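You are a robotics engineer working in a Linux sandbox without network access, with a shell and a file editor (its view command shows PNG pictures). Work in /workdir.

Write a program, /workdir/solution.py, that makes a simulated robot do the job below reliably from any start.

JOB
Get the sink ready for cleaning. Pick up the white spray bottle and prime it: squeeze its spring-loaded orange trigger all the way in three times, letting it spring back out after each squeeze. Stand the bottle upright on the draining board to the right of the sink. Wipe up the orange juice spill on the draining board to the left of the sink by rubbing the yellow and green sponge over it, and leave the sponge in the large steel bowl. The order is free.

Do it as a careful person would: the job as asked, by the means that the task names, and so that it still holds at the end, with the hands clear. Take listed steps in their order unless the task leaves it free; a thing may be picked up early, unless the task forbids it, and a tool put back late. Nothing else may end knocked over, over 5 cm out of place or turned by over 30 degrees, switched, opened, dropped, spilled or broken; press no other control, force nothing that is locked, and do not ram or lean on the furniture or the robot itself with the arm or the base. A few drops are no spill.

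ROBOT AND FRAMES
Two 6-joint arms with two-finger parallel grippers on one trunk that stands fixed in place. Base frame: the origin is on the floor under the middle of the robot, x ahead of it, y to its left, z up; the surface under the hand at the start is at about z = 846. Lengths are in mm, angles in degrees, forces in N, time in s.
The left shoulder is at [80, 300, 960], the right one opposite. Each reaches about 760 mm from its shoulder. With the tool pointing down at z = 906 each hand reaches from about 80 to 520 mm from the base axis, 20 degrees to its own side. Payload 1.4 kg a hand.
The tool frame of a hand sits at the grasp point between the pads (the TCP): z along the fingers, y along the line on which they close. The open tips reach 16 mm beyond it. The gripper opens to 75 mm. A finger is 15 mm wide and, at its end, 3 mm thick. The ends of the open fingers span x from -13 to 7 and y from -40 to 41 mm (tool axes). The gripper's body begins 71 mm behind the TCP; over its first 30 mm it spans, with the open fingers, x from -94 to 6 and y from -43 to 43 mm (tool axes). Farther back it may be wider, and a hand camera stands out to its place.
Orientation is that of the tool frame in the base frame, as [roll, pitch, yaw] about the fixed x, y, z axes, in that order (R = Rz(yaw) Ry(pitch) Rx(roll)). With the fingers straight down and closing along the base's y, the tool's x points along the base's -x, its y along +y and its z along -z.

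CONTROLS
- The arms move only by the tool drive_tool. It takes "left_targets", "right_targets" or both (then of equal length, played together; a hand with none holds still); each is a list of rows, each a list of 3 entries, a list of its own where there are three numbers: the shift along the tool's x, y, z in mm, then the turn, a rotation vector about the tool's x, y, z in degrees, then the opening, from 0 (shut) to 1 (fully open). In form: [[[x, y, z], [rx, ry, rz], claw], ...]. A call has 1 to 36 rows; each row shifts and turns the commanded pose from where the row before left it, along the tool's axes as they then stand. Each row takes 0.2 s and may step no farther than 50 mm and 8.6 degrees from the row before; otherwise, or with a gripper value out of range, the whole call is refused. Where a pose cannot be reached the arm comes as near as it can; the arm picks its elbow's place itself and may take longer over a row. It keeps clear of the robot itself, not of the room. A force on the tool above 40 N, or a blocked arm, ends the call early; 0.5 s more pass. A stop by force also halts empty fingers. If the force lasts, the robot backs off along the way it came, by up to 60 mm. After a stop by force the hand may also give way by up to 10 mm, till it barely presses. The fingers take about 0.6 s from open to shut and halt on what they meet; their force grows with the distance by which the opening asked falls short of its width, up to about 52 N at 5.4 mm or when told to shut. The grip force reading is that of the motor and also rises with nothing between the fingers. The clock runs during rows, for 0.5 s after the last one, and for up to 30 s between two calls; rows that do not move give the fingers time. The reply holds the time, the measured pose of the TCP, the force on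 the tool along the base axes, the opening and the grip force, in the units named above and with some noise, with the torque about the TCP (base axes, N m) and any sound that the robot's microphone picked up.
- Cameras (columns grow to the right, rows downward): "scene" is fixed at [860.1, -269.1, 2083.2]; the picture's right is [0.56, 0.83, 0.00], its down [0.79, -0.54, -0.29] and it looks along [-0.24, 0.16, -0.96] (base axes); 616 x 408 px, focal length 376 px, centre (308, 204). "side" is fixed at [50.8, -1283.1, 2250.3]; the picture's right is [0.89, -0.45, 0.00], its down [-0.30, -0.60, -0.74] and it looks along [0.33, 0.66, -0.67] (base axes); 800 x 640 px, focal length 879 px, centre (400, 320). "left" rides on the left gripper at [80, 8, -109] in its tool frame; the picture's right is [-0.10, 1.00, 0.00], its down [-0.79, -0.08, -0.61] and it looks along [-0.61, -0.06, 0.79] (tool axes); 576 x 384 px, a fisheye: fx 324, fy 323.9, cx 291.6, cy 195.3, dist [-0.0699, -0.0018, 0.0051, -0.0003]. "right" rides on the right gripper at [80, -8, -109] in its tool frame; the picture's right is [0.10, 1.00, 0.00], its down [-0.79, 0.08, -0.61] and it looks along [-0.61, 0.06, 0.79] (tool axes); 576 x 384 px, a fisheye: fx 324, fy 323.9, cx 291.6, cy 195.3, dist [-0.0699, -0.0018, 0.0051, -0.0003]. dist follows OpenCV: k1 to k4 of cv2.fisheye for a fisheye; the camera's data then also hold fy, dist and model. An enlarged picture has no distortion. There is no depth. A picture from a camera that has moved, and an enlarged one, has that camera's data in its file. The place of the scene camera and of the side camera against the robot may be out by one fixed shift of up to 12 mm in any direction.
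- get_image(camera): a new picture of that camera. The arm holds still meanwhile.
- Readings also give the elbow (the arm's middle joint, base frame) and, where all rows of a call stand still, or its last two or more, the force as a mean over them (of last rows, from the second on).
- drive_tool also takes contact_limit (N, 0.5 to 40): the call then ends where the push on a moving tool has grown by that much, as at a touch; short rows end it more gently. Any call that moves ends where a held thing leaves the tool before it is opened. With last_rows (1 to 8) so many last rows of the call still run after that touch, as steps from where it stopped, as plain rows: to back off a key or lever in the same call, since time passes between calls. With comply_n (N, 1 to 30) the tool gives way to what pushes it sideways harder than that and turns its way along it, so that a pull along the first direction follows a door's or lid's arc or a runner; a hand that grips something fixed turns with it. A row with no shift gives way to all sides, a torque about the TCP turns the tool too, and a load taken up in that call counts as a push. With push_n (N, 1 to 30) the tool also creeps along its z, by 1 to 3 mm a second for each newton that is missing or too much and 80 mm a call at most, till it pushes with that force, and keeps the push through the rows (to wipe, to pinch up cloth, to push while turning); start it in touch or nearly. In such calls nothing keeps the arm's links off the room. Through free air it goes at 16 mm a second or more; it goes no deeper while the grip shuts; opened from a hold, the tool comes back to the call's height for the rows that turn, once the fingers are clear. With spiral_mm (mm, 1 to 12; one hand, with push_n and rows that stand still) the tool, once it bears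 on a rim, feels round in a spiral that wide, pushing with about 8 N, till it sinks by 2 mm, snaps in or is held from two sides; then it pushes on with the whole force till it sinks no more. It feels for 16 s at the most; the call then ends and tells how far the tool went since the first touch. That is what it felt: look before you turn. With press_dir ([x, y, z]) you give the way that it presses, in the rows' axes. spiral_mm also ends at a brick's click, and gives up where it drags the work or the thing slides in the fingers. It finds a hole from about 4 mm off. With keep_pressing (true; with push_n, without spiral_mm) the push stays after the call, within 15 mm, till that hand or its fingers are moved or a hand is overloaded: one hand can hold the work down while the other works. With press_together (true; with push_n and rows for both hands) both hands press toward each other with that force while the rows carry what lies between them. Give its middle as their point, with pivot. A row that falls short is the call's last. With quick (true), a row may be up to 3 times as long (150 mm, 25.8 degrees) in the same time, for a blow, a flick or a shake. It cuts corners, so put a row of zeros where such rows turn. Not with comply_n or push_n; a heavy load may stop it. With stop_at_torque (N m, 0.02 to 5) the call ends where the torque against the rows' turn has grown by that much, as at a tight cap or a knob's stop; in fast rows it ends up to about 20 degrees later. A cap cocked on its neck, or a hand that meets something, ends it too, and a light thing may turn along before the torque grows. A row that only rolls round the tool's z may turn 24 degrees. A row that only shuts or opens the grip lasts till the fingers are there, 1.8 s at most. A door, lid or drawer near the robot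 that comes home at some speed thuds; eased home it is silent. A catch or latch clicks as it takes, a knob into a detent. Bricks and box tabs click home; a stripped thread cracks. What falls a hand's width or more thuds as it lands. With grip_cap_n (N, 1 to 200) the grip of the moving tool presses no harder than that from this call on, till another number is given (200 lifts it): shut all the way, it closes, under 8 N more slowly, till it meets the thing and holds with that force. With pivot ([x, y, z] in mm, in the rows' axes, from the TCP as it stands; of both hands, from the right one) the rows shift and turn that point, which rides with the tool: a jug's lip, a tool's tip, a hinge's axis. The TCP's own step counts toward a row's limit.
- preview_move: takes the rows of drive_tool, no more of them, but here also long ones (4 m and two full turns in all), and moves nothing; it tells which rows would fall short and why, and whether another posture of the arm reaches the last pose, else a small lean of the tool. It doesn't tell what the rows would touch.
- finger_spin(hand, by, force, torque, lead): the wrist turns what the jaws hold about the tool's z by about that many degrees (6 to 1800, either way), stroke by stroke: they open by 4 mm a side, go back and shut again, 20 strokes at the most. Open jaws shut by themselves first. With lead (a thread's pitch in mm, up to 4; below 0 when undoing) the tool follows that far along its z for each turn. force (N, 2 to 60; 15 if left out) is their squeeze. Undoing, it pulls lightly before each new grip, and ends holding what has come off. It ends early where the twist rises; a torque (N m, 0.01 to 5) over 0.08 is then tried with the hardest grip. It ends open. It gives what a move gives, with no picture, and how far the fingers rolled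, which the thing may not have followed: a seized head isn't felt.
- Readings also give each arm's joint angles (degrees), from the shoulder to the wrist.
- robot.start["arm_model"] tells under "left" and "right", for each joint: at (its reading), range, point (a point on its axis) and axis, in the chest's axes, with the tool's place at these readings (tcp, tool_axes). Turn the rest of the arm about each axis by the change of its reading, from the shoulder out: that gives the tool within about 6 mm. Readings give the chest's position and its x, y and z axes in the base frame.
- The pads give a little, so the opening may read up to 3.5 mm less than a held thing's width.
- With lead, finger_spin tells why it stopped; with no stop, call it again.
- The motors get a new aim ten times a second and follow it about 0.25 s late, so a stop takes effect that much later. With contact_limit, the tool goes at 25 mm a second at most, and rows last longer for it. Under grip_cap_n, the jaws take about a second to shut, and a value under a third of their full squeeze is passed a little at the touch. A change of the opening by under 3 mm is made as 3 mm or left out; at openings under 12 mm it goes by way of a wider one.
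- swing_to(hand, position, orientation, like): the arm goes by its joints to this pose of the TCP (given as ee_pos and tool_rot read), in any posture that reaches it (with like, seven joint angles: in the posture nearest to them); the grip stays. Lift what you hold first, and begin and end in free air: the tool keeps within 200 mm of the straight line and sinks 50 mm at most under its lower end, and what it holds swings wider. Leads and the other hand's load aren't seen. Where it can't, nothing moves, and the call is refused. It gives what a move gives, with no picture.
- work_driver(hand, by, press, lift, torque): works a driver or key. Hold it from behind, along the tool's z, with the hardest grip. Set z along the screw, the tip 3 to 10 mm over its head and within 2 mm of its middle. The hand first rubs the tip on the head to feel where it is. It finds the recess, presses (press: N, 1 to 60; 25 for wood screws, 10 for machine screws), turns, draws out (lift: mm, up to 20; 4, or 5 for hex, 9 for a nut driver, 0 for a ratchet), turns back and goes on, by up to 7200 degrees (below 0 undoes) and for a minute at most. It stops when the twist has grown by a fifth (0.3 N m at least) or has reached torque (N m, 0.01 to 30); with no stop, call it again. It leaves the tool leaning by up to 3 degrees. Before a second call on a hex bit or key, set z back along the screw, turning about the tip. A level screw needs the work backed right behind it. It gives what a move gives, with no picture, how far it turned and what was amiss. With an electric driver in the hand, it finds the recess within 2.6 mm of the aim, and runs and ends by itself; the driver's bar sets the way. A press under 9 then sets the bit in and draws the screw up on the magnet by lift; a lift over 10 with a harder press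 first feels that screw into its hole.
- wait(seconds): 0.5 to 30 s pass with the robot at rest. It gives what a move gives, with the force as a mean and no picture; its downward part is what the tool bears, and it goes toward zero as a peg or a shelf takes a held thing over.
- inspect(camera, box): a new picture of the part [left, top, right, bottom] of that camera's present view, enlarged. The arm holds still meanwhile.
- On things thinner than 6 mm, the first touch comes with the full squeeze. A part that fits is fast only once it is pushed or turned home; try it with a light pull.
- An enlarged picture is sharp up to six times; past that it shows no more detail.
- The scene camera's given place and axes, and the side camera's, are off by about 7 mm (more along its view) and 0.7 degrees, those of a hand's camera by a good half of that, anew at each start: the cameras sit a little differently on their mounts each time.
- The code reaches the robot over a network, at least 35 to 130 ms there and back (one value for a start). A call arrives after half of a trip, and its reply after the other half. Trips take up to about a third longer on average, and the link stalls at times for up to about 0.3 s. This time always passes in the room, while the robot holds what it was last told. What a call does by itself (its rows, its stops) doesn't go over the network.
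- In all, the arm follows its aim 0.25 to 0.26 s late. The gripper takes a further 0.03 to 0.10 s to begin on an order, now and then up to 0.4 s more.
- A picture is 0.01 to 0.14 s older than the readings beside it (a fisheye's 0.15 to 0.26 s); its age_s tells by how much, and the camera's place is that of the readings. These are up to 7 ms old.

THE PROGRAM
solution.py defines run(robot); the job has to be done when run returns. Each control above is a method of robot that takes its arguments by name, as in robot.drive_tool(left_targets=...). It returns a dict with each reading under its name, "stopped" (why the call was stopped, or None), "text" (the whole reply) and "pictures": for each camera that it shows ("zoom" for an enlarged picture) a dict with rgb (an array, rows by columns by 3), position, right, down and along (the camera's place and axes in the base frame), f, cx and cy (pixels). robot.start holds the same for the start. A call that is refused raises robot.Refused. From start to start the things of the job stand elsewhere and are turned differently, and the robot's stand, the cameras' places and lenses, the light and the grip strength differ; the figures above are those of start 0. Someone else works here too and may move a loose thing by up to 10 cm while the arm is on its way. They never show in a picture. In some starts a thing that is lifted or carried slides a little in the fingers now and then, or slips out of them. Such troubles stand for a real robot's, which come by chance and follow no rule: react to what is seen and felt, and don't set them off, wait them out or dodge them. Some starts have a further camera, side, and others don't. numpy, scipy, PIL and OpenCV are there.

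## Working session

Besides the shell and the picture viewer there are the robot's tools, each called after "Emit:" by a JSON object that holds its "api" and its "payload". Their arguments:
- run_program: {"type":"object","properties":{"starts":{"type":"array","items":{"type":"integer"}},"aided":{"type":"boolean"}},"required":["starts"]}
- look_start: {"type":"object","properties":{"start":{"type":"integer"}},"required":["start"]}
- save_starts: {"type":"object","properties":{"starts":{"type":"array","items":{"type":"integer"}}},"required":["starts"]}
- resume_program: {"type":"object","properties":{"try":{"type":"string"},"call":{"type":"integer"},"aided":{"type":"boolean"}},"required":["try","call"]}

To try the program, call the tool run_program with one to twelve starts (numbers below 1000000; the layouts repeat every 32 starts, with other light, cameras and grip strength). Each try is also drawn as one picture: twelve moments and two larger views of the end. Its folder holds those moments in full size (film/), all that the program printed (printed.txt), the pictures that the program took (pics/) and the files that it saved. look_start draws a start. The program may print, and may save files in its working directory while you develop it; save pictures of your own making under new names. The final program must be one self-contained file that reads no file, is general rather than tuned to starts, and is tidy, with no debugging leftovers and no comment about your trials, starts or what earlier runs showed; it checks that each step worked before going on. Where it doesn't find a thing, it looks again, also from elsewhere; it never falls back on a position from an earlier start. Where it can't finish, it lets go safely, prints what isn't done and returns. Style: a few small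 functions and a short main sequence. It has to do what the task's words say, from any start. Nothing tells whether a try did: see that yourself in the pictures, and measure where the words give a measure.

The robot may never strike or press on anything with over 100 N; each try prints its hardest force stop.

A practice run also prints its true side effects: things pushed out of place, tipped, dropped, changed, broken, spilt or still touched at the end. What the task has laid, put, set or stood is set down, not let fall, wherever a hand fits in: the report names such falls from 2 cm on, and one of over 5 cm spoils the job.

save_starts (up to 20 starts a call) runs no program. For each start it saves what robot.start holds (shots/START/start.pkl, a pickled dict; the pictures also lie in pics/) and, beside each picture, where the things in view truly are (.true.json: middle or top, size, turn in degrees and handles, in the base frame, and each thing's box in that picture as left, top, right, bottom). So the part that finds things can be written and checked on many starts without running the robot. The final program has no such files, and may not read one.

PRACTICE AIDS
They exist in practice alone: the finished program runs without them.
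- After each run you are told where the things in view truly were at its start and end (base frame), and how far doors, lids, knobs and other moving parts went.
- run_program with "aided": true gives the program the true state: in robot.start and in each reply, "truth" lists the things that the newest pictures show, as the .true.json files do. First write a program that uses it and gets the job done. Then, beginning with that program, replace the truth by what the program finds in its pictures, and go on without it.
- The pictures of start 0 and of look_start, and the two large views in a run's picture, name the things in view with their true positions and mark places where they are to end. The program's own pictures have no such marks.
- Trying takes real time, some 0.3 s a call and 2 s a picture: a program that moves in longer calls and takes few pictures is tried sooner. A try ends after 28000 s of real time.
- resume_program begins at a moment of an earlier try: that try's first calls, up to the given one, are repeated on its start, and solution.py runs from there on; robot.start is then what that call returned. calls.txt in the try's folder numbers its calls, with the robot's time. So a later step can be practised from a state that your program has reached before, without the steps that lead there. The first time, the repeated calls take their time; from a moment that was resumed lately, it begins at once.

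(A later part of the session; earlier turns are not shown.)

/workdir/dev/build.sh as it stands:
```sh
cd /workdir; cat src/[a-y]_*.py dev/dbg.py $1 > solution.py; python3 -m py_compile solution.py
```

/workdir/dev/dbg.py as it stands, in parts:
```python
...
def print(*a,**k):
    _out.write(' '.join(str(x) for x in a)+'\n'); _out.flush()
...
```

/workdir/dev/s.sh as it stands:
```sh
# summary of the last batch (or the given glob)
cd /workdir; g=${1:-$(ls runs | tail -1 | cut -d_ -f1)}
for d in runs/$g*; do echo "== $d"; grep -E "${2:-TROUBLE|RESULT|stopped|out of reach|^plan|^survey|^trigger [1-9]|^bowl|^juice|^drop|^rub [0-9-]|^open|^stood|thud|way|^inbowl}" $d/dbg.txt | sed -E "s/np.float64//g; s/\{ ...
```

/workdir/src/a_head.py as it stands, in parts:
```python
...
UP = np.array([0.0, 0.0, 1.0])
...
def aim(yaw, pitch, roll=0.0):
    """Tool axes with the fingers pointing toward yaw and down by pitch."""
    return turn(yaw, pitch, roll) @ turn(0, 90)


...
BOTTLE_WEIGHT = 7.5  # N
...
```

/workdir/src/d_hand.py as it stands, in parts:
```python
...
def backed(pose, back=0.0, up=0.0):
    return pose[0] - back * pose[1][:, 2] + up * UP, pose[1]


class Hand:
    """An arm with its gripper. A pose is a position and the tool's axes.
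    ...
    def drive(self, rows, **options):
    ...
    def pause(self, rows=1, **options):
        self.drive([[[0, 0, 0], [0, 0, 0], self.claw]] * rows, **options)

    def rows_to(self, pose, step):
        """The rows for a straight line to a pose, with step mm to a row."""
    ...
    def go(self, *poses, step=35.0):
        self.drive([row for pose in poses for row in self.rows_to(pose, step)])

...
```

Emit:
{"api": "run_program", "payload": {"starts": [0,1,4,5,7,8], "aided": true}}

```text
start 0: the program ran to its end; ended at 311 s after 209 calls; force stops 0; side effects: sponge was laid on the spill, not wiped over it; picture: runs/015_start0/film.png
truly, at the start (base frame, mm): spray bottle middle [551.0, 31.0, 832.0], turned 82.0 degrees; spray bottle trigger middle [545.0, -6.0, 922.0], turned to -0.0 degrees (shut 0.0, open 20.0); right draining board top [655.0, -385.0, 846.0], turned -90.0 degrees; sponge middle [442.0, 448.0, 864.0]; large steel bowl middle [725.0, 421.0, 919.0], turned -90.0 degrees; black cupboard door middle [371.0, 281.0, 473.0], turned to 0.0 degrees (shut 0.0, open 92.0); white cupboard door middle [371.0, -261.0, 473.0], turned to 0.0 degrees (shut 0.0, open 110.0); stop cock middle [253.0, 602.0, 1160.0], turned to 90.0 degrees (shut 0.0, open 90.0)
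truly, at the end (base frame, mm): spray bottle middle [561.0, -369.0, 981.0], turned 179.0 degrees; spray bottle trigger middle [598.0, -370.0, 1072.0], turned to -0.0 degrees (shut 0.0, open 20.0); right draining board top [655.0, -385.0, 846.0], turned -90.0 degrees; sponge middle [442.0, 448.0, 864.0]; large steel bowl middle [717.0, 417.0, 919.0], turned -41.0 degrees; stop cock middle [253.0, 602.0, 1160.0], turned to 90.0 degrees (shut 0.0, open 90.0)
truly, parts that move: spray bottle trigger turns from 0 (shut) to 20 (open) degrees: -0 at the start, -0 to 20 on the way, -0 at the end; black cupboard door turns from 0 (shut) to 92 (open) degrees: 0 at the start, 0 to 0 on the way, 0 at the end; white cupboard door turns from 0 (shut) to 110 (open) degrees: 0 at the start, 0 to 0 on the way, 0 at the end; stop cock turns from 0 (shut) to 90 (open) degrees: 90 at the start, 90 to 90 on the way, 90 at the end; tap lever turns from 0 (shut) to 90 (open) degrees: 0 at the start, 0 to 0 on the way, 0 at the end

start 1: the program crashed; ended at 344 s after 213 calls; force stops 0; side effects: sponge is still touched; sponge was laid on the spill, not wiped over it; picture: runs/015_start1/film.png
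truly, at the start (base frame, mm): spray bottle middle [457.0, 8.0, 832.0], turned 90.0 degrees; spray bottle trigger middle [457.0, -28.0, 922.0], turned to -0.0 degrees (shut 0.0, open 20.0); right draining board top [605.0, -435.0, 846.0], turned -90.0 degrees; sponge middle [376.0, 363.0, 862.0]; large steel bowl middle [675.0, 371.0, 919.0], turned -90.0 degrees; stop cock middle [203.0, 552.0, 1160.0], turned to 90.0 degrees (shut 0.0, open 90.0); black cupboard door middle [321.0, 231.0, 473.0], turned to 0.0 degrees (shut 0.0, open 92.0); white cupboard door middle [321.0, -311.0, 473.0], turned to 0.0 degrees (shut 0.0, open 110.0)
truly, at the end (base frame, mm): spray bottle middle [522.0, -417.0, 981.0], turned 179.0 degrees; spray bottle trigger middle [558.0, -418.0, 1072.0], turned to -0.0 degrees (shut 0.0, open 20.0); right draining board top [605.0, -435.0, 846.0], turned -90.0 degrees; sponge middle [380.0, 379.0, 864.0]; large steel bowl middle [675.0, 371.0, 919.0], turned -90.0 degrees; stop cock middle [203.0, 552.0, 1160.0], turned to 90.0 degrees (shut 0.0, open 90.0); black cupboard door middle [321.0, 231.0, 473.0], turned to 0.0 degrees (shut 0.0, open 92.0)
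truly, parts that move: spray bottle trigger turns from 0 (shut) to 20 (open) degrees: -0 at the start, -0 to 20 on the way, -0 at the end; stop cock turns from 0 (shut) to 90 (open) degrees: 90 at the start, 90 to 90 on the way, 90 at the end; black cupboard door turns from 0 (shut) to 92 (open) degrees: 0 at the start, 0 to 0 on the way, 0 at the end; white cupboard door turns from 0 (shut) to 110 (open) degrees: 0 at the start, 0 to 0 on the way, 0 at the end; tap lever turns from 0 (shut) to 90 (open) degrees: 0 at the start, 0 to 0 on the way, 0 at the end
Traceback (most recent call last):
  File "solution.py", line 905, in keep_at
    if move(site):
       ~~~~^^^^^^
  File "solution.py", line 870, in sponge_move
    grip = take_sponge(site, survey_sponge(site))
  File "solution.py", line 788, in take_sponge
    hand.grip(0.38)
    ~~~~~~~~~^^^^^^
  File "solution.py", line 399, in grip
    self.pause(2, grip_cap_n=force)
    ~~~~~~~~~~^^^^^^^^^^^^^^^^^^^^^
  File "solution.py", line 371, in pause
    self.drive([[[0, 0, 0], [0, 0, 0], self.claw]] * rows, **options)
    ~~~~~~~~~~^^^^^^^^^^^^^^^^^^^^^^^^^^^^^^^^^^^^^^^^^^^^^^^^^^^^^^^
  File "solution.py", line 937, in _d
    try: _drive(self,rows,**o)
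         ~~~~~~^^^^^^^^^^^^^^^
  File "solution.py", line 363, in drive
    raise Trouble(f"the {self.side} hand was {self.reply['stopped']}")
<run_path>.Trouble: the left hand was stopped in row 1 (left hand): the held thing left the tool; the commanded pose is now the measured one

During handling of the above exception, another exception occurred:

Traceback (most recent call last):
  File "solution.py", line 918, in run
    print("RESULT", move.__name__, keep_at(site, move, tries))
                                   ~~~~~~~^^^^^^^^^^^^^^^^^^^
  File "solution.py", line 911, in keep_at
    let_go(hand)
    ~~~~~~^^^^^^
  File "solution.py", line 472, in let_go
    hand.pause()
    ~~~~~~~~~~^^
  File "solution.py", line 371, in pause
    self.drive([[[0, 0, 0], [0, 0, 0], self.claw]] * rows, **options)
    ~~~~~~~~~~^^^^^^^^^^^^^^^^^^^^^^^^^^^^^^^^^^^^^^^^^^^^^^^^^^^^^^^
  File "solution.py", line 937, in _d
    try: _drive(self,rows,**o)
         ~~~~~~^^^^^^^^^^^^^^^
  File "solution.py", line 363, in drive
    raise Trouble(f"the {self.side} hand was {self.reply['stopped']}")
<run_path>.Trouble: the left hand was stopped in row 1 (left hand): the held thing left the tool; the commanded pose is now the measured one

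start 4: the program crashed; ended at 167 s after 105 calls; force stops 0; side effects: spray is still touched; sponge was laid on the spill, not wiped over it; picture: runs/015_start4/film.png
truly, at the start (base frame, mm): spray bottle middle [692.0, 110.0, 832.0], turned -159.0 degrees; spray bottle trigger middle [726.0, 123.0, 922.0], turned to -0.0 degrees (shut 0.0, open 20.0); right draining board top [655.0, -335.0, 846.0], turned -90.0 degrees; sponge middle [435.0, 556.0, 863.0]; large steel bowl middle [710.0, 477.0, 919.0], turned 0.0 degrees; black cupboard door middle [371.0, 331.0, 473.0], turned to 0.0 degrees (shut 0.0, open 92.0); white cupboard door middle [371.0, -211.0, 473.0], turned to 0.0 degrees (shut 0.0, open 110.0)
truly, at the end (base frame, mm): spray bottle middle [531.0, -63.0, 847.0], turned -144.0 degrees; spray bottle trigger middle [564.0, -42.0, 936.0], turned to -0.0 degrees (shut 0.0, open 20.0); right draining board top [655.0, -335.0, 846.0], turned -90.0 degrees; sponge middle [435.0, 556.0, 863.0]; large steel bowl middle [710.0, 477.0, 919.0], turned 0.0 degrees; stop cock middle [253.0, 652.0, 1160.0], turned to 90.0 degrees (shut 0.0, open 90.0)
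truly, parts that move: spray bottle trigger turns from 0 (shut) to 20 (open) degrees: -0 at the start, -0 to -0 on the way, -0 at the end; black cupboard door turns from 0 (shut) to 92 (open) degrees: 0 at the start, 0 to 0 on the way, 0 at the end; white cupboard door turns from 0 (shut) to 110 (open) degrees: 0 at the start, 0 to 0 on the way, 0 at the end; stop cock turns from 0 (shut) to 90 (open) degrees: 90 at the start, 90 to 90 on the way, 90 at the end; tap lever turns from 0 (shut) to 90 (open) degrees: 0 at the start, 0 to 0 on the way, 0 at the end
Traceback (most recent call last):
  File "solution.py", line 905, in keep_at
    if move(site):
       ~~~~^^^^^^
  File "solution.py", line 704, in bottle_move
    lift_bottle(hand, spraying)
    ~~~~~~~~~~~^^^^^^^^^^^^^^^^
  File "solution.py", line 670, in lift_bottle
    hand.go(hand.goal, raised, backed(pose, 0, max(15, raised[0][2] - pose[0][2])), pose, step=20)
    ~~~~~~~^^^^^^^^^^^^^^^^^^^^^^^^^^^^^^^^^^^^^^^^^^^^^^^^^^^^^^^^^^^^^^^^^^^^^^^^^^^^^^^^^^^^^^^
  File "solution.py", line 386, in go
    self.drive([row for pose in poses for row in self.rows_to(pose, step)])
    ~~~~~~~~~~^^^^^^^^^^^^^^^^^^^^^^^^^^^^^^^^^^^^^^^^^^^^^^^^^^^^^^^^^^^^^
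  File "solution.py", line 937, in _d
    try: _drive(self,rows,**o)
         ~~~~~~^^^^^^^^^^^^^^^
  File "solution.py", line 363, in drive
    raise Trouble(f"the {self.side} hand was {self.reply['stopped']}")
<run_path>.Trouble: the right hand was stopped in row 14 (right hand): the arm was blocked; the commanded pose is now the measured one

During handling of the above exception, another exception occurred:

Traceback (most recent call last):
  File "solution.py", line 918, in run
    print("RESULT", move.__name__, keep_at(site, move, tries))
                                   ~~~~~~~^^^^^^^^^^^^^^^^^^^
  File "solution.py", line 911, in keep_at
    let_go(hand)
    ~~~~~~^^^^^^
  File "solution.py", line 475, in let_go
    set_down(hand)
    ~~~~~~~~^^^^^^
  File "solution.py", line 453, in set_down
    hand.go(backed(hand.goal, 0, -25), step=8)
    ~~~~~~~^^^^^^^^^^^^^^^^^^^^^^^^^^^^^^^^^^^
  File "solution.py", line 386, in go
    self.drive([row for pose in poses for row in self.rows_to(pose, step)])
    ~~~~~~~~~~^^^^^^^^^^^^^^^^^^^^^^^^^^^^^^^^^^^^^^^^^^^^^^^^^^^^^^^^^^^^^
  File "solution.py", line 937, in _d
    try: _drive(self,rows,**o)
         ~~~~~~^^^^^^^^^^^^^^^
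  File "solution.py", line 363, in drive
    raise Trouble(f"the {self.side} hand was {self.reply['stopped']}")
<run_path>.Trouble: the right hand was stopped in row 9 (right hand): the arm was blocked; the commanded pose is now the measured one

start 5: the program ran to its end; ended at 410 s after 241 calls; force stops 0; side effects: sponge was laid on the spill, not wiped over it; picture: runs/015_start5/film.png
truly, at the start (base frame, mm): spray bottle middle [696.0, 38.0, 832.0], turned 55.0 degrees; spray bottle trigger middle [674.0, 8.0, 922.0], turned to -0.0 degrees (shut 0.0, open 20.0); right draining board top [655.0, -335.0, 846.0], turned -90.0 degrees; sponge middle [446.0, 470.0, 863.0]; large steel bowl middle [725.0, 471.0, 919.0], turned -90.0 degrees; black cupboard door middle [371.0, 331.0, 473.0], turned to 0.0 degrees (shut 0.0, open 92.0); white cupboard door middle [371.0, -211.0, 473.0], turned to 0.0 degrees (shut 0.0, open 110.0)
truly, at the end (base frame, mm): spray bottle middle [591.0, -326.0, 981.0], turned 178.0 degrees; spray bottle trigger middle [628.0, -328.0, 1072.0], turned to -0.0 degrees (shut 0.0, open 20.0); right draining board top [655.0, -335.0, 846.0], turned -90.0 degrees; sponge middle [446.0, 470.0, 863.0]; large steel bowl middle [725.0, 471.0, 919.0], turned -90.0 degrees; stop cock middle [253.0, 652.0, 1160.0], turned to 90.0 degrees (shut 0.0, open 90.0)
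truly, parts that move: spray bottle trigger turns from 0 (shut) to 20 (open) degrees: -0 at the start, -0 to 20 on the way, -0 at the end; black cupboard door turns from 0 (shut) to 92 (open) degrees: 0 at the start, 0 to 0 on the way, 0 at the end; white cupboard door turns from 0 (shut) to 110 (open) degrees: 0 at the start, 0 to 0 on the way, 0 at the end; stop cock turns from 0 (shut) to 90 (open) degrees: 90 at the start, 90 to 90 on the way, 90 at the end; tap lever turns from 0 (shut) to 90 (open) degrees: 0 at the start, 0 to 0 on the way, 0 at the end

start 7: the program crashed; ended at 130 s after 75 calls; force stops 0; side effects: spray is still touched; sponge was laid on the spill, not wiped over it; picture: runs/015_start7/film.png
truly, at the start (base frame, mm): spray bottle middle [639.0, 94.0, 832.0], turned -21.0 degrees; spray bottle trigger middle [604.0, 107.0, 922.0], turned to -0.0 degrees (shut 0.0, open 20.0); right draining board top [605.0, -335.0, 846.0], turned -90.0 degrees; sponge middle [397.0, 567.0, 864.0]; large steel bowl middle [675.0, 471.0, 919.0], turned -90.0 degrees; black cupboard door middle [321.0, 331.0, 473.0], turned to 0.0 degrees (shut 0.0, open 92.0); white cupboard door middle [321.0, -211.0, 473.0], turned to 0.0 degrees (shut 0.0, open 110.0)
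truly, at the end (base frame, mm): spray bottle middle [467.0, -25.0, 852.0], turned -146.0 degrees; spray bottle trigger middle [501.0, -5.0, 941.0], turned to -0.0 degrees (shut 0.0, open 20.0); right draining board top [605.0, -335.0, 846.0], turned -90.0 degrees; sponge middle [397.0, 567.0, 864.0]; large steel bowl middle [675.0, 471.0, 919.0], turned -90.0 degrees; stop cock middle [203.0, 652.0, 1160.0], turned to 90.0 degrees (shut 0.0, open 90.0)
truly, parts that move: spray bottle trigger turns from 0 (shut) to 20 (open) degrees: -0 at the start, -0 to -0 on the way, -0 at the end; black cupboard door turns from 0 (shut) to 92 (open) degrees: 0 at the start, 0 to 0 on the way, 0 at the end; white cupboard door turns from 0 (shut) to 110 (open) degrees: 0 at the start, 0 to 0 on the way, 0 at the end; stop cock turns from 0 (shut) to 90 (open) degrees: 90 at the start, 90 to 90 on the way, 90 at the end; tap lever turns from 0 (shut) to 90 (open) degrees: 0 at the start, 0 to 0 on the way, 0 at the end
Traceback (most recent call last):
  File "solution.py", line 905, in keep_at
    if move(site):
       ~~~~^^^^^^
  File "solution.py", line 704, in bottle_move
    lift_bottle(hand, spraying)
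    ~~~~~~~~~~~^^^^^^^^^^^^^^^^
  File "solution.py", line 670, in lift_bottle
    hand.go(hand.goal, raised, backed(pose, 0, max(15, raised[0][2] - pose[0][2])), pose, step=20)
    ~~~~~~~^^^^^^^^^^^^^^^^^^^^^^^^^^^^^^^^^^^^^^^^^^^^^^^^^^^^^^^^^^^^^^^^^^^^^^^^^^^^^^^^^^^^^^^
  File "solution.py", line 386, in go
    self.drive([row for pose in poses for row in self.rows_to(pose, step)])
    ~~~~~~~~~~^^^^^^^^^^^^^^^^^^^^^^^^^^^^^^^^^^^^^^^^^^^^^^^^^^^^^^^^^^^^^
  File "solution.py", line 937, in _d
    try: _drive(self,rows,**o)
         ~~~~~~^^^^^^^^^^^^^^^
  File "solution.py", line 363, in drive
    raise Trouble(f"the {self.side} hand was {self.reply['stopped']}")
<run_path>.Trouble: the right hand was stopped in row 16 (right hand): the arm was blocked; the commanded pose is now the measured one

During handling of the above exception, another exception occurred:

Traceback (most recent call last):
  File "solution.py", line 918, in run
    print("RESULT", move.__name__, keep_at(site, move, tries))
                                   ~~~~~~~^^^^^^^^^^^^^^^^^^^
  File "solution.py", line 911, in keep_at
    let_go(hand)
    ~~~~~~^^^^^^
  File "solution.py", line 475, in let_go
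    set_down(hand)
    ~~~~~~~~^^^^^^
  File "solution.py", line 453, in set_down
    hand.go(backed(hand.goal, 0, -25), step=8)
    ~~~~~~~^^^^^^^^^^^^^^^^^^^^^^^^^^^^^^^^^^^
  File "solution.py", line 386, in go
    self.drive([row for pose in poses for row in self.rows_to(pose, step)])
    ~~~~~~~~~~^^^^^^^^^^^^^^^^^^^^^^^^^^^^^^^^^^^^^^^^^^^^^^^^^^^^^^^^^^^^^
  File "solution.py", line 937, in _d
    try: _drive(self,rows,**o)
         ~~~~~~^^^^^^^^^^^^^^^
  File "solution.py", line 363, in drive
    raise Trouble(f"the {self.side} hand was {self.reply['stopped']}")
<run_path>.Trouble: the right hand was stopped in row 8 (right hand): the arm was blocked; the commanded pose is now the measured one

start 8: the program crashed; ended at 136 s after 76 calls; force stops 0; side effects: spray is still touched; sponge was laid on the spill, not wiped over it; picture: runs/015_start8/film.png
truly, at the start (base frame, mm): spray bottle middle [620.0, 104.0, 832.0], turned 28.0 degrees; spray bottle trigger middle [587.0, 87.0, 922.0], turned to -0.0 degrees (shut 0.0, open 20.0); right draining board top [655.0, -285.0, 846.0], turned -90.0 degrees; sponge middle [467.0, 526.0, 863.0]; large steel bowl middle [725.0, 521.0, 919.0], turned -90.0 degrees; black cupboard door middle [371.0, 381.0, 473.0], turned to 0.0 degrees (shut 0.0, open 92.0); white cupboard door middle [371.0, -161.0, 473.0], turned to 0.0 degrees (shut 0.0, open 110.0)
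truly, at the end (base frame, mm): spray bottle middle [521.0, 12.0, 849.0], turned -144.0 degrees; spray bottle trigger middle [553.0, 36.0, 938.0], turned to -0.0 degrees (shut 0.0, open 20.0); right draining board top [655.0, -285.0, 846.0], turned -90.0 degrees; sponge middle [467.0, 526.0, 863.0]; large steel bowl middle [725.0, 521.0, 919.0], turned -90.0 degrees; stop cock middle [253.0, 702.0, 1160.0], turned to 90.0 degrees (shut 0.0, open 90.0)
truly, parts that move: spray bottle trigger turns from 0 (shut) to 20 (open) degrees: -0 at the start, -0 to -0 on the way, -0 at the end; black cupboard door turns from 0 (shut) to 92 (open) degrees: 0 at the start, 0 to 0 on the way, 0 at the end; white cupboard door turns from 0 (shut) to 110 (open) degrees: 0 at the start, 0 to 0 on the way, 0 at the end; stop cock turns from 0 (shut) to 90 (open) degrees: 90 at the start, 90 to 90 on the way, 90 at the end; tap lever turns from 0 (shut) to 90 (open) degrees: 0 at the start, 0 to 0 on the way, 0 at the end
Traceback (most recent call last):
  File "solution.py", line 905, in keep_at
    if move(site):
       ~~~~^^^^^^
  File "solution.py", line 704, in bottle_move
    lift_bottle(hand, spraying)
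    ~~~~~~~~~~~^^^^^^^^^^^^^^^^
  File "solution.py", line 670, in lift_bottle
    hand.go(hand.goal, raised, backed(pose, 0, max(15, raised[0][2] - pose[0][2])), pose, step=20)
    ~~~~~~~^^^^^^^^^^^^^^^^^^^^^^^^^^^^^^^^^^^^^^^^^^^^^^^^^^^^^^^^^^^^^^^^^^^^^^^^^^^^^^^^^^^^^^^
  File "solution.py", line 386, in go
    self.drive([row for pose in poses for row in self.rows_to(pose, step)])
    ~~~~~~~~~~^^^^^^^^^^^^^^^^^^^^^^^^^^^^^^^^^^^^^^^^^^^^^^^^^^^^^^^^^^^^^
  File "solution.py", line 937, in _d
    try: _drive(self,rows,**o)
         ~~~~~~^^^^^^^^^^^^^^^
  File "solution.py", line 363, in drive
    raise Trouble(f"the {self.side} hand was {self.reply['stopped']}")
<run_path>.Trouble: the right hand was stopped in row 18 (right hand): the arm was blocked; the commanded pose is now the measured one

During handling of the above exception, another exception occurred:

Traceback (most recent call last):
  File "solution.py", line 918, in run
    print("RESULT", move.__name__, keep_at(site, move, tries))
                                   ~~~~~~~^^^^^^^^^^^^^^^^^^^
  File "solution.py", line 911, in keep_at
    let_go(hand)
    ~~~~~~^^^^^^
  File "solution.py", line 475, in let_go
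    set_down(hand)
    ~~~~~~~~^^^^^^
  File "solution.py", line 453, in set_down
    hand.go(backed(hand.goal, 0, -25), step=8)
    ~~~~~~~^^^^^^^^^^^^^^^^^^^^^^^^^^^^^^^^^^^
  File "solution.py", line 386, in go
    self.drive([row for pose in poses for row in self.rows_to(pose, step)])
    ~~~~~~~~~~^^^^^^^^^^^^^^^^^^^^^^^^^^^^^^^^^^^^^^^^^^^^^^^^^^^^^^^^^^^^^
  File "solution.py", line 937, in _d
    try: _drive(self,rows,**o)
         ~~~~~~^^^^^^^^^^^^^^^
  File "solution.py", line 363, in drive
    raise Trouble(f"the {self.side} hand was {self.reply['stopped']}")
<run_path>.Trouble: the right hand was stopped in row 8 (right hand): the arm was blocked; the commanded pose is now the measured one
```

```bash
cd /workdir; sh dev/s.sh 015 'TROUBLE|RESULT|stopped|out of reach|^plan|^trigger [1-9]|^bowl|^stood|thud|^sponge' 150; for s in 7 8; do grep -B3 -A5 blocked runs/015_start$s/dbg.txt | cut -c1-170; done
```

```text
== runs/015_start0
bowl [724.3 425.1 980.6] [-1.1 0.4] 0.5 [725, 421, 919]
plan left (12, 22) 18 9.4
plan left (12, 22) 18 10.2
stood [560. -49.3 950.2] bottle [[552, -50, 833], -162, 2] sponge [442, 448, 864] [875, 876, 852, 851] bowl [[717, 417, 919], 0]
plan right (0, 40) 36 63.0
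plan right (0, 40) 36 62.2
trigger 20 52.5 
trigger 20 52.2 
trigger 20 52 
stood [ 563. -377.1 1105.4] bottle [[556, -374, 983], 179, 3] sponge [442, 448, 864] [875, 876, 852, 851] bowl [[717, 417, 919], 0]
 r t171.2 ['right hand out of reach, approached as far as the arm can: row 3 (row 3: joint 4 at its end (1 is at the shoulder); short by 26 mm and 0 d
RESULT bottle_move True
sponge left score 5233 [438.5 449.5 870.3] yaw 17.7 truth [442, 448, 864] None None
sponge way ((17.6), 54) 15.0
sponge left score 1465 [451.3 450.7 860.2] yaw 16.7 truth [442, 448, 864] None None
sponge left score 2553 [509.9 448.9 771.9] yaw -81.5 truth [442, 448, 864] None None
TROUBLE the sponge is not where it was
sponge left score 5304 [438.5 449.7 869.9] yaw 17.7 truth [442, 448, 864] None None
sponge way ((17.7), 54) 15.0
sponge left score 1530 [451.3 451.7 860. ] yaw 16.8 truth [442, 448, 864] None None
sponge left score 2096 [510.7 448.9 772.2] yaw 86.1 truth [442, 448, 864] None None
TROUBLE the sponge is not where it was
sponge left score 5241 [438.3 449.6 870.1] yaw 17.8 truth [442, 448, 864] None None
sponge way ((17.7), 54) 15.0
sponge left score 1544 [450.9 451.4 860.1] yaw 17.1 truth [442, 448, 864] None None
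sponge left score 1718 [504.2 443.2 780.9] yaw 85.1 truth [442, 448, 864] None None
TROUBLE the sponge is not where it was
sponge left score 5218 [438.7 449.6 869.9] yaw 17.8 truth [442, 448, 864] None None
sponge way ((17.7), 54) 15.0
sponge left score 1534 [450.4 452.7 860.5] yaw 17.3 truth [442, 448, 864] None None
sponge left score 1375 [496.1 447. 787.2] yaw 83.1 truth [442, 448, 864] None None
TROUBLE the sponge is not where it was
sponge left score 5311 [438.3 449.5 870.2] yaw 17.6 truth [442, 448, 864] None None
sponge way ((17.6), 54) 15.0
sponge left score 1587 [450.5 453. 860. ] yaw 18 truth [442, 448, 864] None None
sponge left score 2577 [515.4 456.4 769. ] yaw -80.8 truth [442, 448, 864] None None
TROUBLE the sponge is not where it was
RESULT sponge_move False
== runs/015_start1
bowl [670.1 368.6 998.1] [0.1 2.1] 0.5 [675, 371, 919]
plan left (0, 22) 12 9.9
plan left (0, 22) 12 10.5
stood [ 513.2 -102. 958. ] bottle [[514, -98, 832], -167, 1] sponge [376, 363, 862] [876, 876, 862, 876] bowl [[675, 371, 919], 0]
 l t72.2 ["left hand out of reach, approached as far as the arm can: row 3 (row 3: the arm can't take that pose from this posture; short by 10 mm and 
plan right (0, 40) 36 59.0
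plan right (0, 40) 36 61.4
 r t120.8 ['stopped in row 7 (right hand): the held thing left the tool
TROUBLE the right hand was stopped in row 7 (right hand): the held thing left the tool
plan right (0, 40) 36 59.0
plan right (0, 40) 36 61.1
trigger 20 51 
trigger 20 50.4 
trigger 20 50 
stood [ 525.6 -427.9 1109.9] bottle [[515, -421, 983], 179, 3] sponge [376, 363, 862] [876, 876, 862, 876] bowl [[675, 371, 919], 0]
 r t223.4 ['right hand out of reach, approached as far as the arm can: row 3 (row 3: joint 4 at its end (1 is at the shoulder); short by 20 mm and 0 d
RESULT bottle_move True
sponge left score 3684 [365.7 369.1 886.7] yaw 89.9 truth [376, 363, 862] None None
sponge way ((89.9), 54) 9.6
 l t244.7 ['left hand out of reach, approached as far as the arm can: row 11 (row 11: joint 4 at its end (1 is at the shoulder); short by 3 mm and 2 d
sponge left score 1703 [370.5 341.9 889.3] yaw 87.7 truth [376, 363, 862] None None
sponge left score 3156 [373. 342.5 877.6] yaw 87.5 truth [376, 363, 862] None None
 l t258.8 ['stopped in row 1 (left hand): the held thing left the tool
TROUBLE the left hand was stopped in row 1 (left hand): the held thing left the tool
stood [378.2 344.1 873.4] bottle [[522, -417, 981], 179, 0] sponge [379, 368, 861] [875, 851, 852, 851] bowl [[675, 371, 919], 0]
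 l t268.1 ["left hand out of reach, approached as far as the arm can: row 1 (row 1: the arm can't take that pose from this posture; short by 0 mm and 
sponge left score 3694 [369.2 376.2 885.4] yaw 85.9 truth [379, 370, 862] None None
sponge way ((85.9), 54) 14.0
 l t286.7 ['left hand out of reach, approached as far as the arm can: row 11 (row 11: joint 4 at its end (1 is at the shoulder); short by 3 mm and 2 d
sponge left score 1748 [372.2 346.3 891.4] yaw 85.2 truth [379, 370, 862] None None
sponge left score 3082 [374.9 350.1 877.9] yaw 85.6 truth [379, 370, 862] None None
 l t300.6 ['stopped in row 2 (left hand): the held thing left the tool
TROUBLE the left hand was stopped in row 2 (left hand): the held thing left the tool
stood [379.1 349.7 874.4] bottle [[522, -417, 981], 179, 0] sponge [380, 375, 861] [875, 851, 853, 851] bowl [[675, 371, 919], 0]
 l t310.6 ["left hand out of reach, approached as far as the arm can: row 1 (row 1: the arm can't take that pose from this posture; short by 0 mm and 
sponge left score 3593 [372. 383.3 885.6] yaw 80.2 truth [381, 378, 862] None None
sponge way ((80.2), 54) 15.0
 l t329.4 ['left hand out of reach, approached as far as the arm can: row 12 (row 12: joint 4 at its end (1 is at the shoulder); short by 4 mm and 3 d
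sponge left score 1578 [374.6 354.2 890.7] yaw 81.5 truth [381, 378, 862] None None
sponge left score 3141 [376.4 357.5 878.5] yaw 80.3 truth [381, 378, 862] None None
 l t343.6 ['stopped in row 1 (left hand): the held thing left the tool
TROUBLE the left hand was stopped in row 1 (left hand): the held thing left the tool
 l t344.3 ['stopped in row 1 (left hand): the held thing left the tool
== runs/015_start4
bowl [710.7 478.6 982.7] [-0.3 -2.9] 0.5 [710, 477, 919]
plan left (-12, 15) 12 17.9
plan left (-12, 22) 18 23.5
 l t57.9 ['stopped in row 12 (left hand): the held thing left the tool
TROUBLE the left hand was stopped in row 12 (left hand): the held thing left the tool
plan right (0, 22) 36 10.3
plan right (12, 22) 36 14.9
 r t108.8 ['stopped in row 7 (right hand): the held thing left the tool
TROUBLE the right hand was stopped in row 7 (right hand): the held thing left the tool
plan right (0, 22) 36 13.0
plan right (0, 22) 36 16.3
 r t161.7 ['stops so far: 1', 'stopped in row 14 (right hand): the arm was blocked
TROUBLE the right hand was stopped in row 14 (right hand): the arm was blocked
 r t167.3 ['stops so far: 2', 'stopped in row 9 (right hand): the arm was blocked
== runs/015_start5
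bowl [723.9 463.4 978.4] [-1.2 -0.1] 0.5 [725, 471, 919]
plan right (150, 8) 168 8.9
plan right (180, 8) 168 10.0
stood [569.8 -11.5 953.8] bottle [[578, -10, 833], -13, 3] sponge [446, 470, 863] [850, 864, 876, 850] bowl [[725, 471, 919], 0]
plan left (180, 22) 96 47.7
plan left (180, 22) 96 37.3
stood [566.6 -18.2 959.8] bottle [[566, -15, 833], -84, 2] sponge [446, 470, 863] [850, 864, 876, 850] bowl [[725, 471, 919], 0]
plan right (-22, 30) 36 23.8
plan right (-22, 30) 36 24.9
trigger 20 50.5 
trigger 20 48.7 
trigger 20 49 
stood [ 582.6 -335. 1109.2] bottle [[588, -330, 983], 178, 2] sponge [446, 470, 863] [850, 864, 876, 850] bowl [[725, 471, 919], 0]
RESULT bottle_move True
sponge left score 5841 [440.5 467.3 871.8] yaw 85.6 truth [446, 470, 863] None None
sponge way ((85.5), 54) 15.0
sponge left score 2581 [443.9 466.7 866.6] yaw 84.9 truth [446, 470, 863] None None
sponge left score 1423 [433.4 428.6 825.5] yaw 78 truth [446, 470, 863] None None
TROUBLE the sponge is not where it was
sponge left score 5837 [440.6 467.6 872.1] yaw 85.7 truth [446, 470, 863] None None
sponge way ((85.7), 54) 15.0
sponge left score 2409 [444. 466.9 866.3] yaw 85.8 truth [446, 470, 863] None None
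sponge left score 1493 [434.3 433.4 821.9] yaw 81.9 truth [446, 470, 863] None None
TROUBLE the sponge is not where it was
sponge left score 5839 [440.9 467.8 872. ] yaw 85.7 truth [446, 470, 863] None None
sponge way ((85.6), 54) 15.0
sponge left score 2455 [444.3 466.3 866.8] yaw 85.4 truth [446, 470, 863] None None
sponge left score 1550 [434.3 436.5 820.4] yaw 80 truth [446, 470, 863] None None
TROUBLE the sponge is not where it was
sponge left score 5817 [440.9 467.5 871.4] yaw 86.1 truth [446, 470, 863] None None
sponge way ((86.0), 54) 15.0
sponge left score 2454 [444. 466.5 866.2] yaw 85 truth [446, 470, 863] None None
sponge left score 1483 [433.3 426.6 826.3] yaw 78.3 truth [446, 470, 863] None None
TROUBLE the sponge is not where it was
sponge left score 5820 [440.7 467.5 871.8] yaw 85.5 truth [446, 470, 863] None None
sponge way ((85.5), 54) 15.0
sponge left score 2358 [444.3 466.2 866.5] yaw 85.2 truth [446, 470, 863] None None
sponge left score 1458 [433.5 427.9 825.2] yaw 79.9 truth [446, 470, 863] None None
TROUBLE the sponge is not where it was
RESULT sponge_move False
== runs/015_start7
bowl [666.8 470.7 965.2] [-2.7 3.9] 0.5 [675, 471, 919]
plan left (180, 30) 90 34.1
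plan left (180, 35) 90 29.0
stood [503.4 35.7 946.8] bottle [[496, 52, 834], -90, 3] sponge [397, 567, 864] [875, 854, 853, 875] bowl [[675, 471, 919], 0]
 l t71.8 ['left hand out of reach, approached as far as the arm can: row 3 (row 3: joint 4 at its end (1 is at the shoulder); short by 10 mm and 0 deg
plan right (-12, 35) 36 30.8
plan right (-12, 35) 36 33.4
 r t125 ['stops so far: 1', 'stopped in row 16 (right hand): the arm was blocked
TROUBLE the right hand was stopped in row 16 (right hand): the arm was blocked
 r t130.2 ['stops so far: 2', 'stopped in row 8 (right hand): the arm was blocked
== runs/015_start8
bowl [723.7 499.1 969. ] [-2.3 -0.7] 0.5 [725, 521, 919]
plan left (180, 30) 96 19.2
plan left (180, 30) 96 26.0
stood [557.1 63.6 951.9] bottle [[556, 68, 833], -83, 3] sponge [467, 526, 863] [864, 876, 850, 850] bowl [[725, 521, 919], 0]
 l t76.1 ['left hand out of reach, approached as far as the arm can: row 3 (row 3: joint 4 at its end (1 is at the shoulder); short by 19 mm and 0 deg
plan right (-12, 22) 36 11.7
plan right (-12, 22) 36 15.7
 r t130.6 ['stops so far: 1', 'stopped in row 18 (right hand): the arm was blocked
TROUBLE the right hand was stopped in row 18 (right hand): the arm was blocked
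 r t135.8 ['stops so far: 2', 'stopped in row 8 (right hand): the arm was blocked
  r t115.1 n1 p[496.5  77.  946.9] e[78.4 35.8  1.4] lag[-0.4  1.8 11.2] [-0.8 -0.8 -1.1] w75.1 g0.1 f[8.4 3.6 0.9]  
  r t119.2 n2 p[501.1  78.9 948.8] e[77.1 35.5 -1.4] lag[-5.  -0.1  9.3] [ 0.5 -0.5  1.6] w25.1 g13.1 f[ 0.7  1.  -0.1] {'grip_cap_n': 12} 
  r t120.7 n2 p[504.3  77.8 949.5] e[75.9 35.4 -2.4] lag[-8.2  1.   8.6] [ 1.7 -0.5  2.6] w24.0 g58.5 f[4.4 2.4 0.4] {'grip_cap_n': 200} 
  r t125.0 n16 p[474.3  -8.7 995.2] e[34.2 41.2 -2. ] lag[0. 0. 0.] [0. 0. 0.] w23.5 g55.3 f[ 1.6  1.3 -5. ]  ['stops so far: 1', 'stopped in row 16 (right hand): the arm
TROUBLE the right hand was stopped in row 16 (right hand): the arm was blocked; the commanded pose is now the measured one
  l t125.8 n1 p[ 280.1  299.3 1038.8] e[-0.5 60.3 -0.5] lag[-0.1  0.7  1.2] [ 0.5 -0.3  0.5] w75.1 g0.0 f[-0.6  0.3  0.4]  ['stops so far: 1']
  l t126.8 n2 p[ 280.1  299.3 1038.8] e[-0.5 60.3 -0.5] lag[0. 0. 0.] [0. 0. 0.] w75.1 g0.1 f[ 0.  -0.8  0.9] {'grip_cap_n': 200} ['stops so far: 1']
  r t127.5 n1 p[474.4  -8.9 994.8] e[34.1 41.3 -2.1] lag[-0.1  0.2  0.4] [ 0.1 -0.1  0.1] w24.0 g57.4 f[ 1.2  2.2 -3.4]  ['stops so far: 1']
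  r t130.2 n8 p[474.4 -12.5 973.1] e[32.8 42.  -3.2] lag[0. 0. 0.] [0. 0. 0.] w24.0 g57.6 f[ 0.8  1.9 -5.5]  ['stops so far: 2', 'stopped in row 8 (right hand): the arm w
  r t120.6 n1 p[566.7  77.6 949.5] e[84.3 22.  -0.1] lag[-1.3  2.5 -1.2] [-0.   0.1  0.1] w75.0 g0.1 f[2.6 0.8 0.8]  
  r t125.0 n2 p[566.   78.5 949.8] e[84.6 21.8 -0.1] lag[-0.6  1.6 -1.5] [-0.3  0.3  0.1] w24.0 g12.6 f[-4.5 -2.   0.1] {'grip_cap_n': 12} 
  r t125.9 n2 p[566.1  78.5 949.8] e[84.4 21.8  0.1] lag[-0.7  1.6 -1.5] [-0.2  0.3 -0. ] w23.8 g50.9 f[-4.8 -1.9 -0.6] {'grip_cap_n': 200} 
  r t130.6 n18 p[531.5  16.6 988.3] e[35.7 28.7 -0.5] lag[0. 0. 0.] [0. 0. 0.] w23.6 g49.4 f[ 3.   2.1 -2.9]  ['stops so far: 1', 'stopped in row 18 (right hand): the arm
TROUBLE the right hand was stopped in row 18 (right hand): the arm was blocked; the commanded pose is now the measured one
  l t131.4 n1 p[ 281.5  299.3 1039.9] e[-0.7 58.7 -0.3] lag[-1.5  0.7  0.1] [0.7 1.3 0.3] w74.8 g0.0 f[-1.1  0.   0.7]  ['stops so far: 1']
  l t132.4 n2 p[ 281.5  299.3 1039.9] e[-0.7 58.7 -0.3] lag[0. 0. 0.] [0. 0. 0.] w74.8 g0.0 f[-0.3  0.   0.2] {'grip_cap_n': 200} ['stops so far: 1']
  r t133.2 n1 p[531.4  16.5 987.8] e[35.7 28.8 -0.5] lag[0.1 0.1 0.5] [ 0.  -0.1  0. ] w23.8 g50.9 f[ 3.   1.1 -3.2]  ['stops so far: 1']
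  r t135.8 n8 p[530.2  16.6 967.7] e[35.5 29.4 -0.6] lag[0. 0. 0.] [0. 0. 0.] w23.6 g49.2 f[ 2.   1.4 -3.2]  ['stops so far: 2', 'stopped in row 8 (right hand): the arm w
```

```bash
cd /workdir && grep -l blocked runs/*/dbg.txt; for f in $(grep -l blocked runs/0{08,09,10,11,12}*/dbg.txt); do echo $f; grep -v dq $f | grep -B9 "stopped in.*blocked" | grep " t[0-9]" | sed -E 's/ w[0-9.]+ g[0-9.]+//; s/ +/ /g' | cut -c1-125; done; for s in 0 5; do echo start $s; grep -E "^  r .* w2[34].* g[45]" runs/015_start$s/dbg.txt | tail -9 | sed -E 's/ w[0-9.]+ g[0-9.]+//; s/ +/ /g' | cut -c1-125; done
```

```text
runs/008_start10/dbg.txt
runs/009_start10/dbg.txt
runs/015_start4/dbg.txt
runs/015_start7/dbg.txt
runs/015_start8/dbg.txt
runs/008_start10/dbg.txt
 r t46.0 n1 p[589.1 9. 950.7] e[40. 30.3 -0. ] lag[-1.4 0.8 -5.2] [0.2 0.5 0. ] f[0.4 0.3 0.2] 
 r t46.8 n1 p[588.3 7.7 945.9] e[39.9 30.3 0. ] lag[-1. -0.6 0.4] [-0.1 0.2 0. ] f[ 0.6 0.8 -0.5] 
 r t51.3 n2 p[589. 6.9 945.8] e[39.4 30.4 0.1] lag[-1.7 0.2 0.5] [ 0.3 0.1 -0.1] f[1.8 1.7 0.3] {'grip_cap_n': 12} 
 r t52.3 n2 p[588.8 6.9 945.6] e[39.6 30.4 0.5] lag[-1.5 0.2 0.7] [ 0.1 0.1 -0.5] f[-2.8 -0.7 -0.7] {'grip_cap_n': 200} 
 r t53.2 n2 p[582. 3.3 948.1] e[40. 33.9 1.3] lag[ 5.8 3. 27.9] [-0.5 -3.3 -0.8] f[ 2.4 1.4 -4.9] 
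 r t54.2 n2 p[579. 0.2 949.3] e[40. 35.6 1.6] lag[15.6 9.7 54.2] [-0.8 -8.5 -1.9] f[-1.2 -1.1 -8.1] 
 r t55.1 n2 p[582.3 3. 955.7] e[39.8 34.3 1.2] lag[22.1 13.6 74.1] [ -0.8 -12.4 -2.5] f[ 4.4 1.7 -7.5] 
 r t56.1 n2 p[589.9 6.5 966.1] e[39.4 31.5 0.6] lag[21. 14. 83.6] [ -0.3 -13.5 -2.5] f[ 4. 2.9 -8.3] 
 r t57.0 n1 p[590.2 8.3 969.2] e[39.7 31.2 0.8] lag[19.6 12.6 90. ] [ -0.4 -14.3 -2.9] f[ -0.6 0.4 -11.9] 
 r t58.3 n1 p[581.3 1.6 947.3] e[39.9 35.5 1.6] lag[0. 0. 0.] [0. 0. 0.] f[-1.5 -0.2 -1.3] ['stops so far: 1', 'stopped in ro
runs/009_start10/dbg.txt
 r t14.8 n1 p[ 528. -380.3 860.7] e[-7.2 79.1 1. ] lag[ 2. 0.3 -33.7] [-0.8 0.9 -1. ] f[ 4.1 -2.1 15.5] ['stops so far: 1, th
 r t15.6 n1 p[ 528. -380.6 860.5] e[-7.3 78.9 1. ] lag[ 2. 0.6 -41.5] [-0.7 1.1 -1. ] f[ 3.7 -1.4 17.5] ['stops so far: 1, th
 r t16.3 n1 p[ 528. -380.5 860.1] e[-7.8 78.5 0.5] lag[ 2. 0.5 -49.1] [-0.2 1.5 -0.5] f[ 1.6 -2. 19.9] ['stops so far: 1, the
 r t17.1 n1 p[ 528. -380.4 859.4] e[-7.8 78.5 0.5] lag[ 2. 0.4 -56.4] [-0.2 1.5 -0.5] f[-1.2 -0.5 23.3] ['stops so far: 1, th
 r t17.8 n1 p[ 528. -380.6 859.1] e[-7.8 78.4 0.5] lag[ 2. 0.6 -64.1] [-0.2 1.6 -0.5] f[-0.7 -0.8 23.9] ['stops so far: 1, th
 r t18.6 n1 p[ 528.1 -380.7 858.6] e[-7.8 78.1 0.5] lag[ 1.9 0.7 -71.6] [-0.2 1.9 -0.5] f[-3.8 0.2 26.3] ['stops so far: 1, t
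 r t19.3 n1 p[ 528.1 -380.7 858.2] e[-7.8 78. 0.5] lag[ 1.9 0.7 -79.2] [-0.2 2. -0.5] f[-4.8 -0.5 28.9] ['stops so far: 1, th
 r t20.1 n1 p[ 526.7 -380.3 854.1] e[-7.8 78.3 0.5] lag[ 3.3 0.3 -83.1] [-0.2 1.7 -0.5] f[-3.6 -0.5 30.7] ['stops so far: 1, 
 r t20.8 n1 p[ 525.6 -380.3 851.8] e[-7.8 78.5 0.5] lag[ 4.4 0.3 -88.8] [-0.2 1.5 -0.5] f[-5.4 -0.4 32.7] ['stops so far: 1, 
 r t22.0 n1 p[ 516.3 -378.8 862.5] e[-6.6 80.2 1.7] lag[0. 0. 0.] [0. 0. 0.] f[-0.9 0.6 4.5] ['stops so far: 2, the hardest a
 r t31.0 n1 p[ 753.6 -387.4 855. ] e[-7.6 27.4 90.2] lag[-23.6 7.4 -44. ] [-0.4 7.6 -0.2] f[-12.1 0.2 7.6] ['stops so far: 2,
 r t31.7 n1 p[ 756.2 -388.1 854.2] e[-7.7 26.3 90.3] lag[-26.2 8.1 -51.2] [-0.3 8.7 -0.3] f[-11.5 0.8 8.4] ['stops so far: 2,
 r t32.5 n1 p[ 759.2 -388.5 853.8] e[-7.5 25.1 90.4] lag[-29.2 8.5 -58.8] [-0.5 9.9 -0.4] f[-11.8 0.3 8.8] ['stops so far: 2,
 r t33.2 n1 p[ 761.8 -388.8 854.2] e[-7.4 24.5 90.8] lag[-31.8 8.8 -67.2] [-0.6 10.5 -0.8] f[-11.4 1.2 10.7] ['stops so far: 
 r t34.0 n1 p[ 766. -389.5 855.8] e[-7.4 23.2 91.1] lag[-36. 9.5 -76.8] [-0.6 11.8 -1.1] f[-15.8 1.4 13.9] ['stops so far: 2,
 r t34.7 n1 p[ 770.1 -390. 857.3] e[-7.2 21.8 91.4] lag[-40.1 10. -86.3] [-0.8 13.2 -1.4] f[-14.9 0.4 16.7] ['stops so far: 2
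 r t35.5 n1 p[ 772.9 -390.8 859.4] e[-7.2 20.3 91.6] lag[-42.9 10.8 -96.4] [-0.8 14.7 -1.6] f[-10.1 -0.3 13.7] ['stops so far
 r t36.2 n1 p[ 776.4 -390.8 860.7] e[-6.9 19.2 91.6] lag[ -46.4 10.8 -105.7] [-1.1 15.8 -1.6] f[-12.7 0.3 15.4] ['stops so fa
 r t37.0 n1 p[ 779.1 -392.1 862.3] e[-7.1 17.9 91.8] lag[ -49.1 12.1 -115.3] [-0.9 17.1 -1.8] f[-12.4 -0.1 15.4] ['stops so f
 r t38.3 n1 p[ 783.3 -392.2 873.9] e[-6.3 14.8 92.3] lag[0. 0. 0.] [0. 0. 0.] f[-0.4 -0.6 0.7] ['stops so far: 3, the hardest
start 0
 r t117.9 n2 p[558.2 -47.1 950.8] e[18.7 40.1 -0.2] lag[ 0.9 -1.9 0.7] [ 0. -0.1 0.2] f[3.3 3.1 1.6] {'grip_cap_n': 200} 
 r t120.5 n10 p[ 533.4 -100.9 1016.2] e[35.4 40.3 -0.4] lag[16.2 9.6 64.6] [ -0.3 -11.3 -2.6] f[ 5.9 3.4 -6.1] 
 r t162.5 n21 p[ 566.1 -377.4 1146.6] e[-0.4 39.4 -0.9] lag[10.4 1.2 51.4] [ -0.1 -10.5 -1.1] f[ 0.9 -0.9 -5.6] 
 r t163.9 n4 p[ 568.9 -378.6 1113.6] e[-0.5 40.5 -0.7] lag[ 9.9 2. 60.8] [ -0. -11.7 -1.3] f[12.1 -1.8 0.8] 
 r t165.3 n4 p[ 562. -377.1 1108.1] e[-0.6 38.9 -1. ] lag[19. 0.1 42.3] [ 0.1 -10.1 -0.9] f[ 7.1 -1.8 3. ] 
 r t166.9 n5 p[ 563. -377.1 1105.4] e[-0.6 39.6 -0.8] lag[-1. 0. 0.7] [0.6 0.4 0.8] f[-5.3 1. -5.4] 
start 5
 r t55.6 n2 p[697.1 36.1 955. ] e[55.8 8.3 -0.9] lag[-2.6 2.1 -3.8] [0.4 0.3 1.5] f[-3. -2.5 0.5] {'grip_cap_n': 200} 
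 r t61.0 n24 p[564.2 -10.5 976.3] e[-11.4 8.7 -0.2] lag[ 6.9 3.2 58.5] [-1. -7. 9.6] f[-0.4 -1.3 -5.6] 
 r t62.6 n4 p[563.7 -11.9 954.9] e[-11.5 8.6 -0.2] lag[ 8.7 5.9 54.3] [-0.9 -6.9 9.6] f[-1.3 -1.3 -3.9] 
 r t64.0 n4 p[566.8 -11.4 954.8] e[-12.3 6.1 1.8] lag[ 6.9 6.5 28.7] [-0.1 -4.4 7.5] f[-2. -1. 0.9] 
 r t66.0 n7 p[569.8 -11.5 953.8] e[-12. 7.3 1.4] lag[-3. 0.1 -1. ] [ 0. 0.7 -1.4] f[ 2.4 1.3 -2. ] 
 r t183.6 n2 p[574.2 -14.7 954.6] e[74.1 30.4 -1.5] lag[-2.1 0.3 8.1] [ 0.1 -0.6 0.8] f[-5.8 -1.1 -0.2] {'grip_cap_n': 200} 
 r t234.0 n4 p[ 580.9 -334.9 1117.6] e[-0.4 30.9 -0.1] lag[11. 0.8 80. ] [ 0. -14.8 -0.6] f[ 5.9 0.4 -3.6] 
```

```bash
cd /workdir && tail -12 runs/015_start8/calls.txt; cat > dev/e9.py <<'E'
def run(robot):
    R=Hand(robot,'right'); R.claw=0; R.force=BOTTLE_WEIGHT*UP
    P=(np.array([540.,0,1030]),aim(36,22))
    def t(name,*poses,step=20):
        try: R.go(*poses,step=step); print(name,'ok')
        except Trouble as e:
            print(name,'BLOCKED'); R.pause(2)
            try: R.go(backed(P,0,0),step=10); print('rebraced')
            except Trouble: print('again')
    t('lift',R.goal,backed(R.goal,0,35),P)
    R.pause(3); print('paused')
    t('down25',backed(P,0,-25),step=8)
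    t('up',P)
    t('small',backed(P,0,3))
    t('small down',backed(P,0,-3))
    t('down15',backed(P,0,-18))
    t('updown',backed(P,0,15),P)
    t('side',(P[0]+[0,-20,0],P[1]))
    t('back',P)
    t('up60',backed(P,0,60))
    t('down60',P,step=8)
    t('small',backed(P,0,3))
    R.drive(R.rows_to(backed(P,0,-25),8)+[[[0,0,0],[0,0,0],0]]*3); print('down + zeros ok')
E
sh dev/build.sh dev/e9.py
```

```text
65 117.2 s drive_tool
66 117.2 s get_image
67 119.8 s drive_tool
68 120.6 s drive_tool
69 125.0 s drive_tool
70 125.9 s drive_tool
71 130.6 s drive_tool
72 130.6 s inspect
73 131.4 s drive_tool
74 132.4 s drive_tool
75 133.2 s drive_tool
76 135.8 s drive_tool
```

Emit:
{"api": "resume_program", "payload": {"try": "runs/015_start8", "call": 70}}

```text
start 8: the program crashed; ended at 155 s after 18 calls; force stops 0; side effects: spray is still touched; sponge was laid on the spill, not wiped over it; picture: runs/016_start8/film.png
truly, at the start (base frame, mm): spray bottle middle [620.0, 104.0, 832.0], turned 28.0 degrees; spray bottle trigger middle [587.0, 87.0, 922.0], turned to -0.0 degrees (shut 0.0, open 20.0); right draining board top [655.0, -285.0, 846.0], turned -90.0 degrees; sponge middle [467.0, 526.0, 863.0]; large steel bowl middle [725.0, 521.0, 919.0], turned -90.0 degrees; black cupboard door middle [371.0, 381.0, 473.0], turned to 0.0 degrees (shut 0.0, open 92.0); white cupboard door middle [371.0, -161.0, 473.0], turned to 0.0 degrees (shut 0.0, open 110.0)
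truly, at the end (base frame, mm): spray bottle middle [521.0, -6.0, 854.0], turned -144.0 degrees; spray bottle trigger middle [550.0, 14.0, 945.0], turned to -0.0 degrees (shut 0.0, open 20.0); right draining board top [655.0, -285.0, 846.0], turned -90.0 degrees; sponge middle [467.0, 526.0, 863.0]; large steel bowl middle [725.0, 521.0, 919.0], turned -90.0 degrees; stop cock middle [253.0, 702.0, 1160.0], turned to 90.0 degrees (shut 0.0, open 90.0)
truly, parts that move: spray bottle trigger turns from 0 (shut) to 20 (open) degrees: -0 at the start, -0 to -0 on the way, -0 at the end; black cupboard door turns from 0 (shut) to 92 (open) degrees: 0 at the start, 0 to 0 on the way, 0 at the end; white cupboard door turns from 0 (shut) to 110 (open) degrees: 0 at the start, 0 to 0 on the way, 0 at the end; stop cock turns from 0 (shut) to 90 (open) degrees: 90 at the start, 90 to 90 on the way, 90 at the end; tap lever turns from 0 (shut) to 90 (open) degrees: 0 at the start, 0 to 0 on the way, 0 at the end
Traceback (most recent call last):
  File "solution.py", line 1003, in run
    R.drive(R.rows_to(backed(P,0,-25),8)+[[[0,0,0],[0,0,0],0]]*3); print('down + zeros ok')
    ~~~~~~~^^^^^^^^^^^^^^^^^^^^^^^^^^^^^^^^^^^^^^^^^^^^^^^^^^^^^^
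  File "solution.py", line 937, in _d
    try: _drive(self,rows,**o)
         ~~~~~~^^^^^^^^^^^^^^^
  File "solution.py", line 363, in drive
    raise Trouble(f"the {self.side} hand was {self.reply['stopped']}")
<run_path>.Trouble: the right hand was stopped in row 12 (right hand): the arm was blocked; the commanded pose is now the measured one
```

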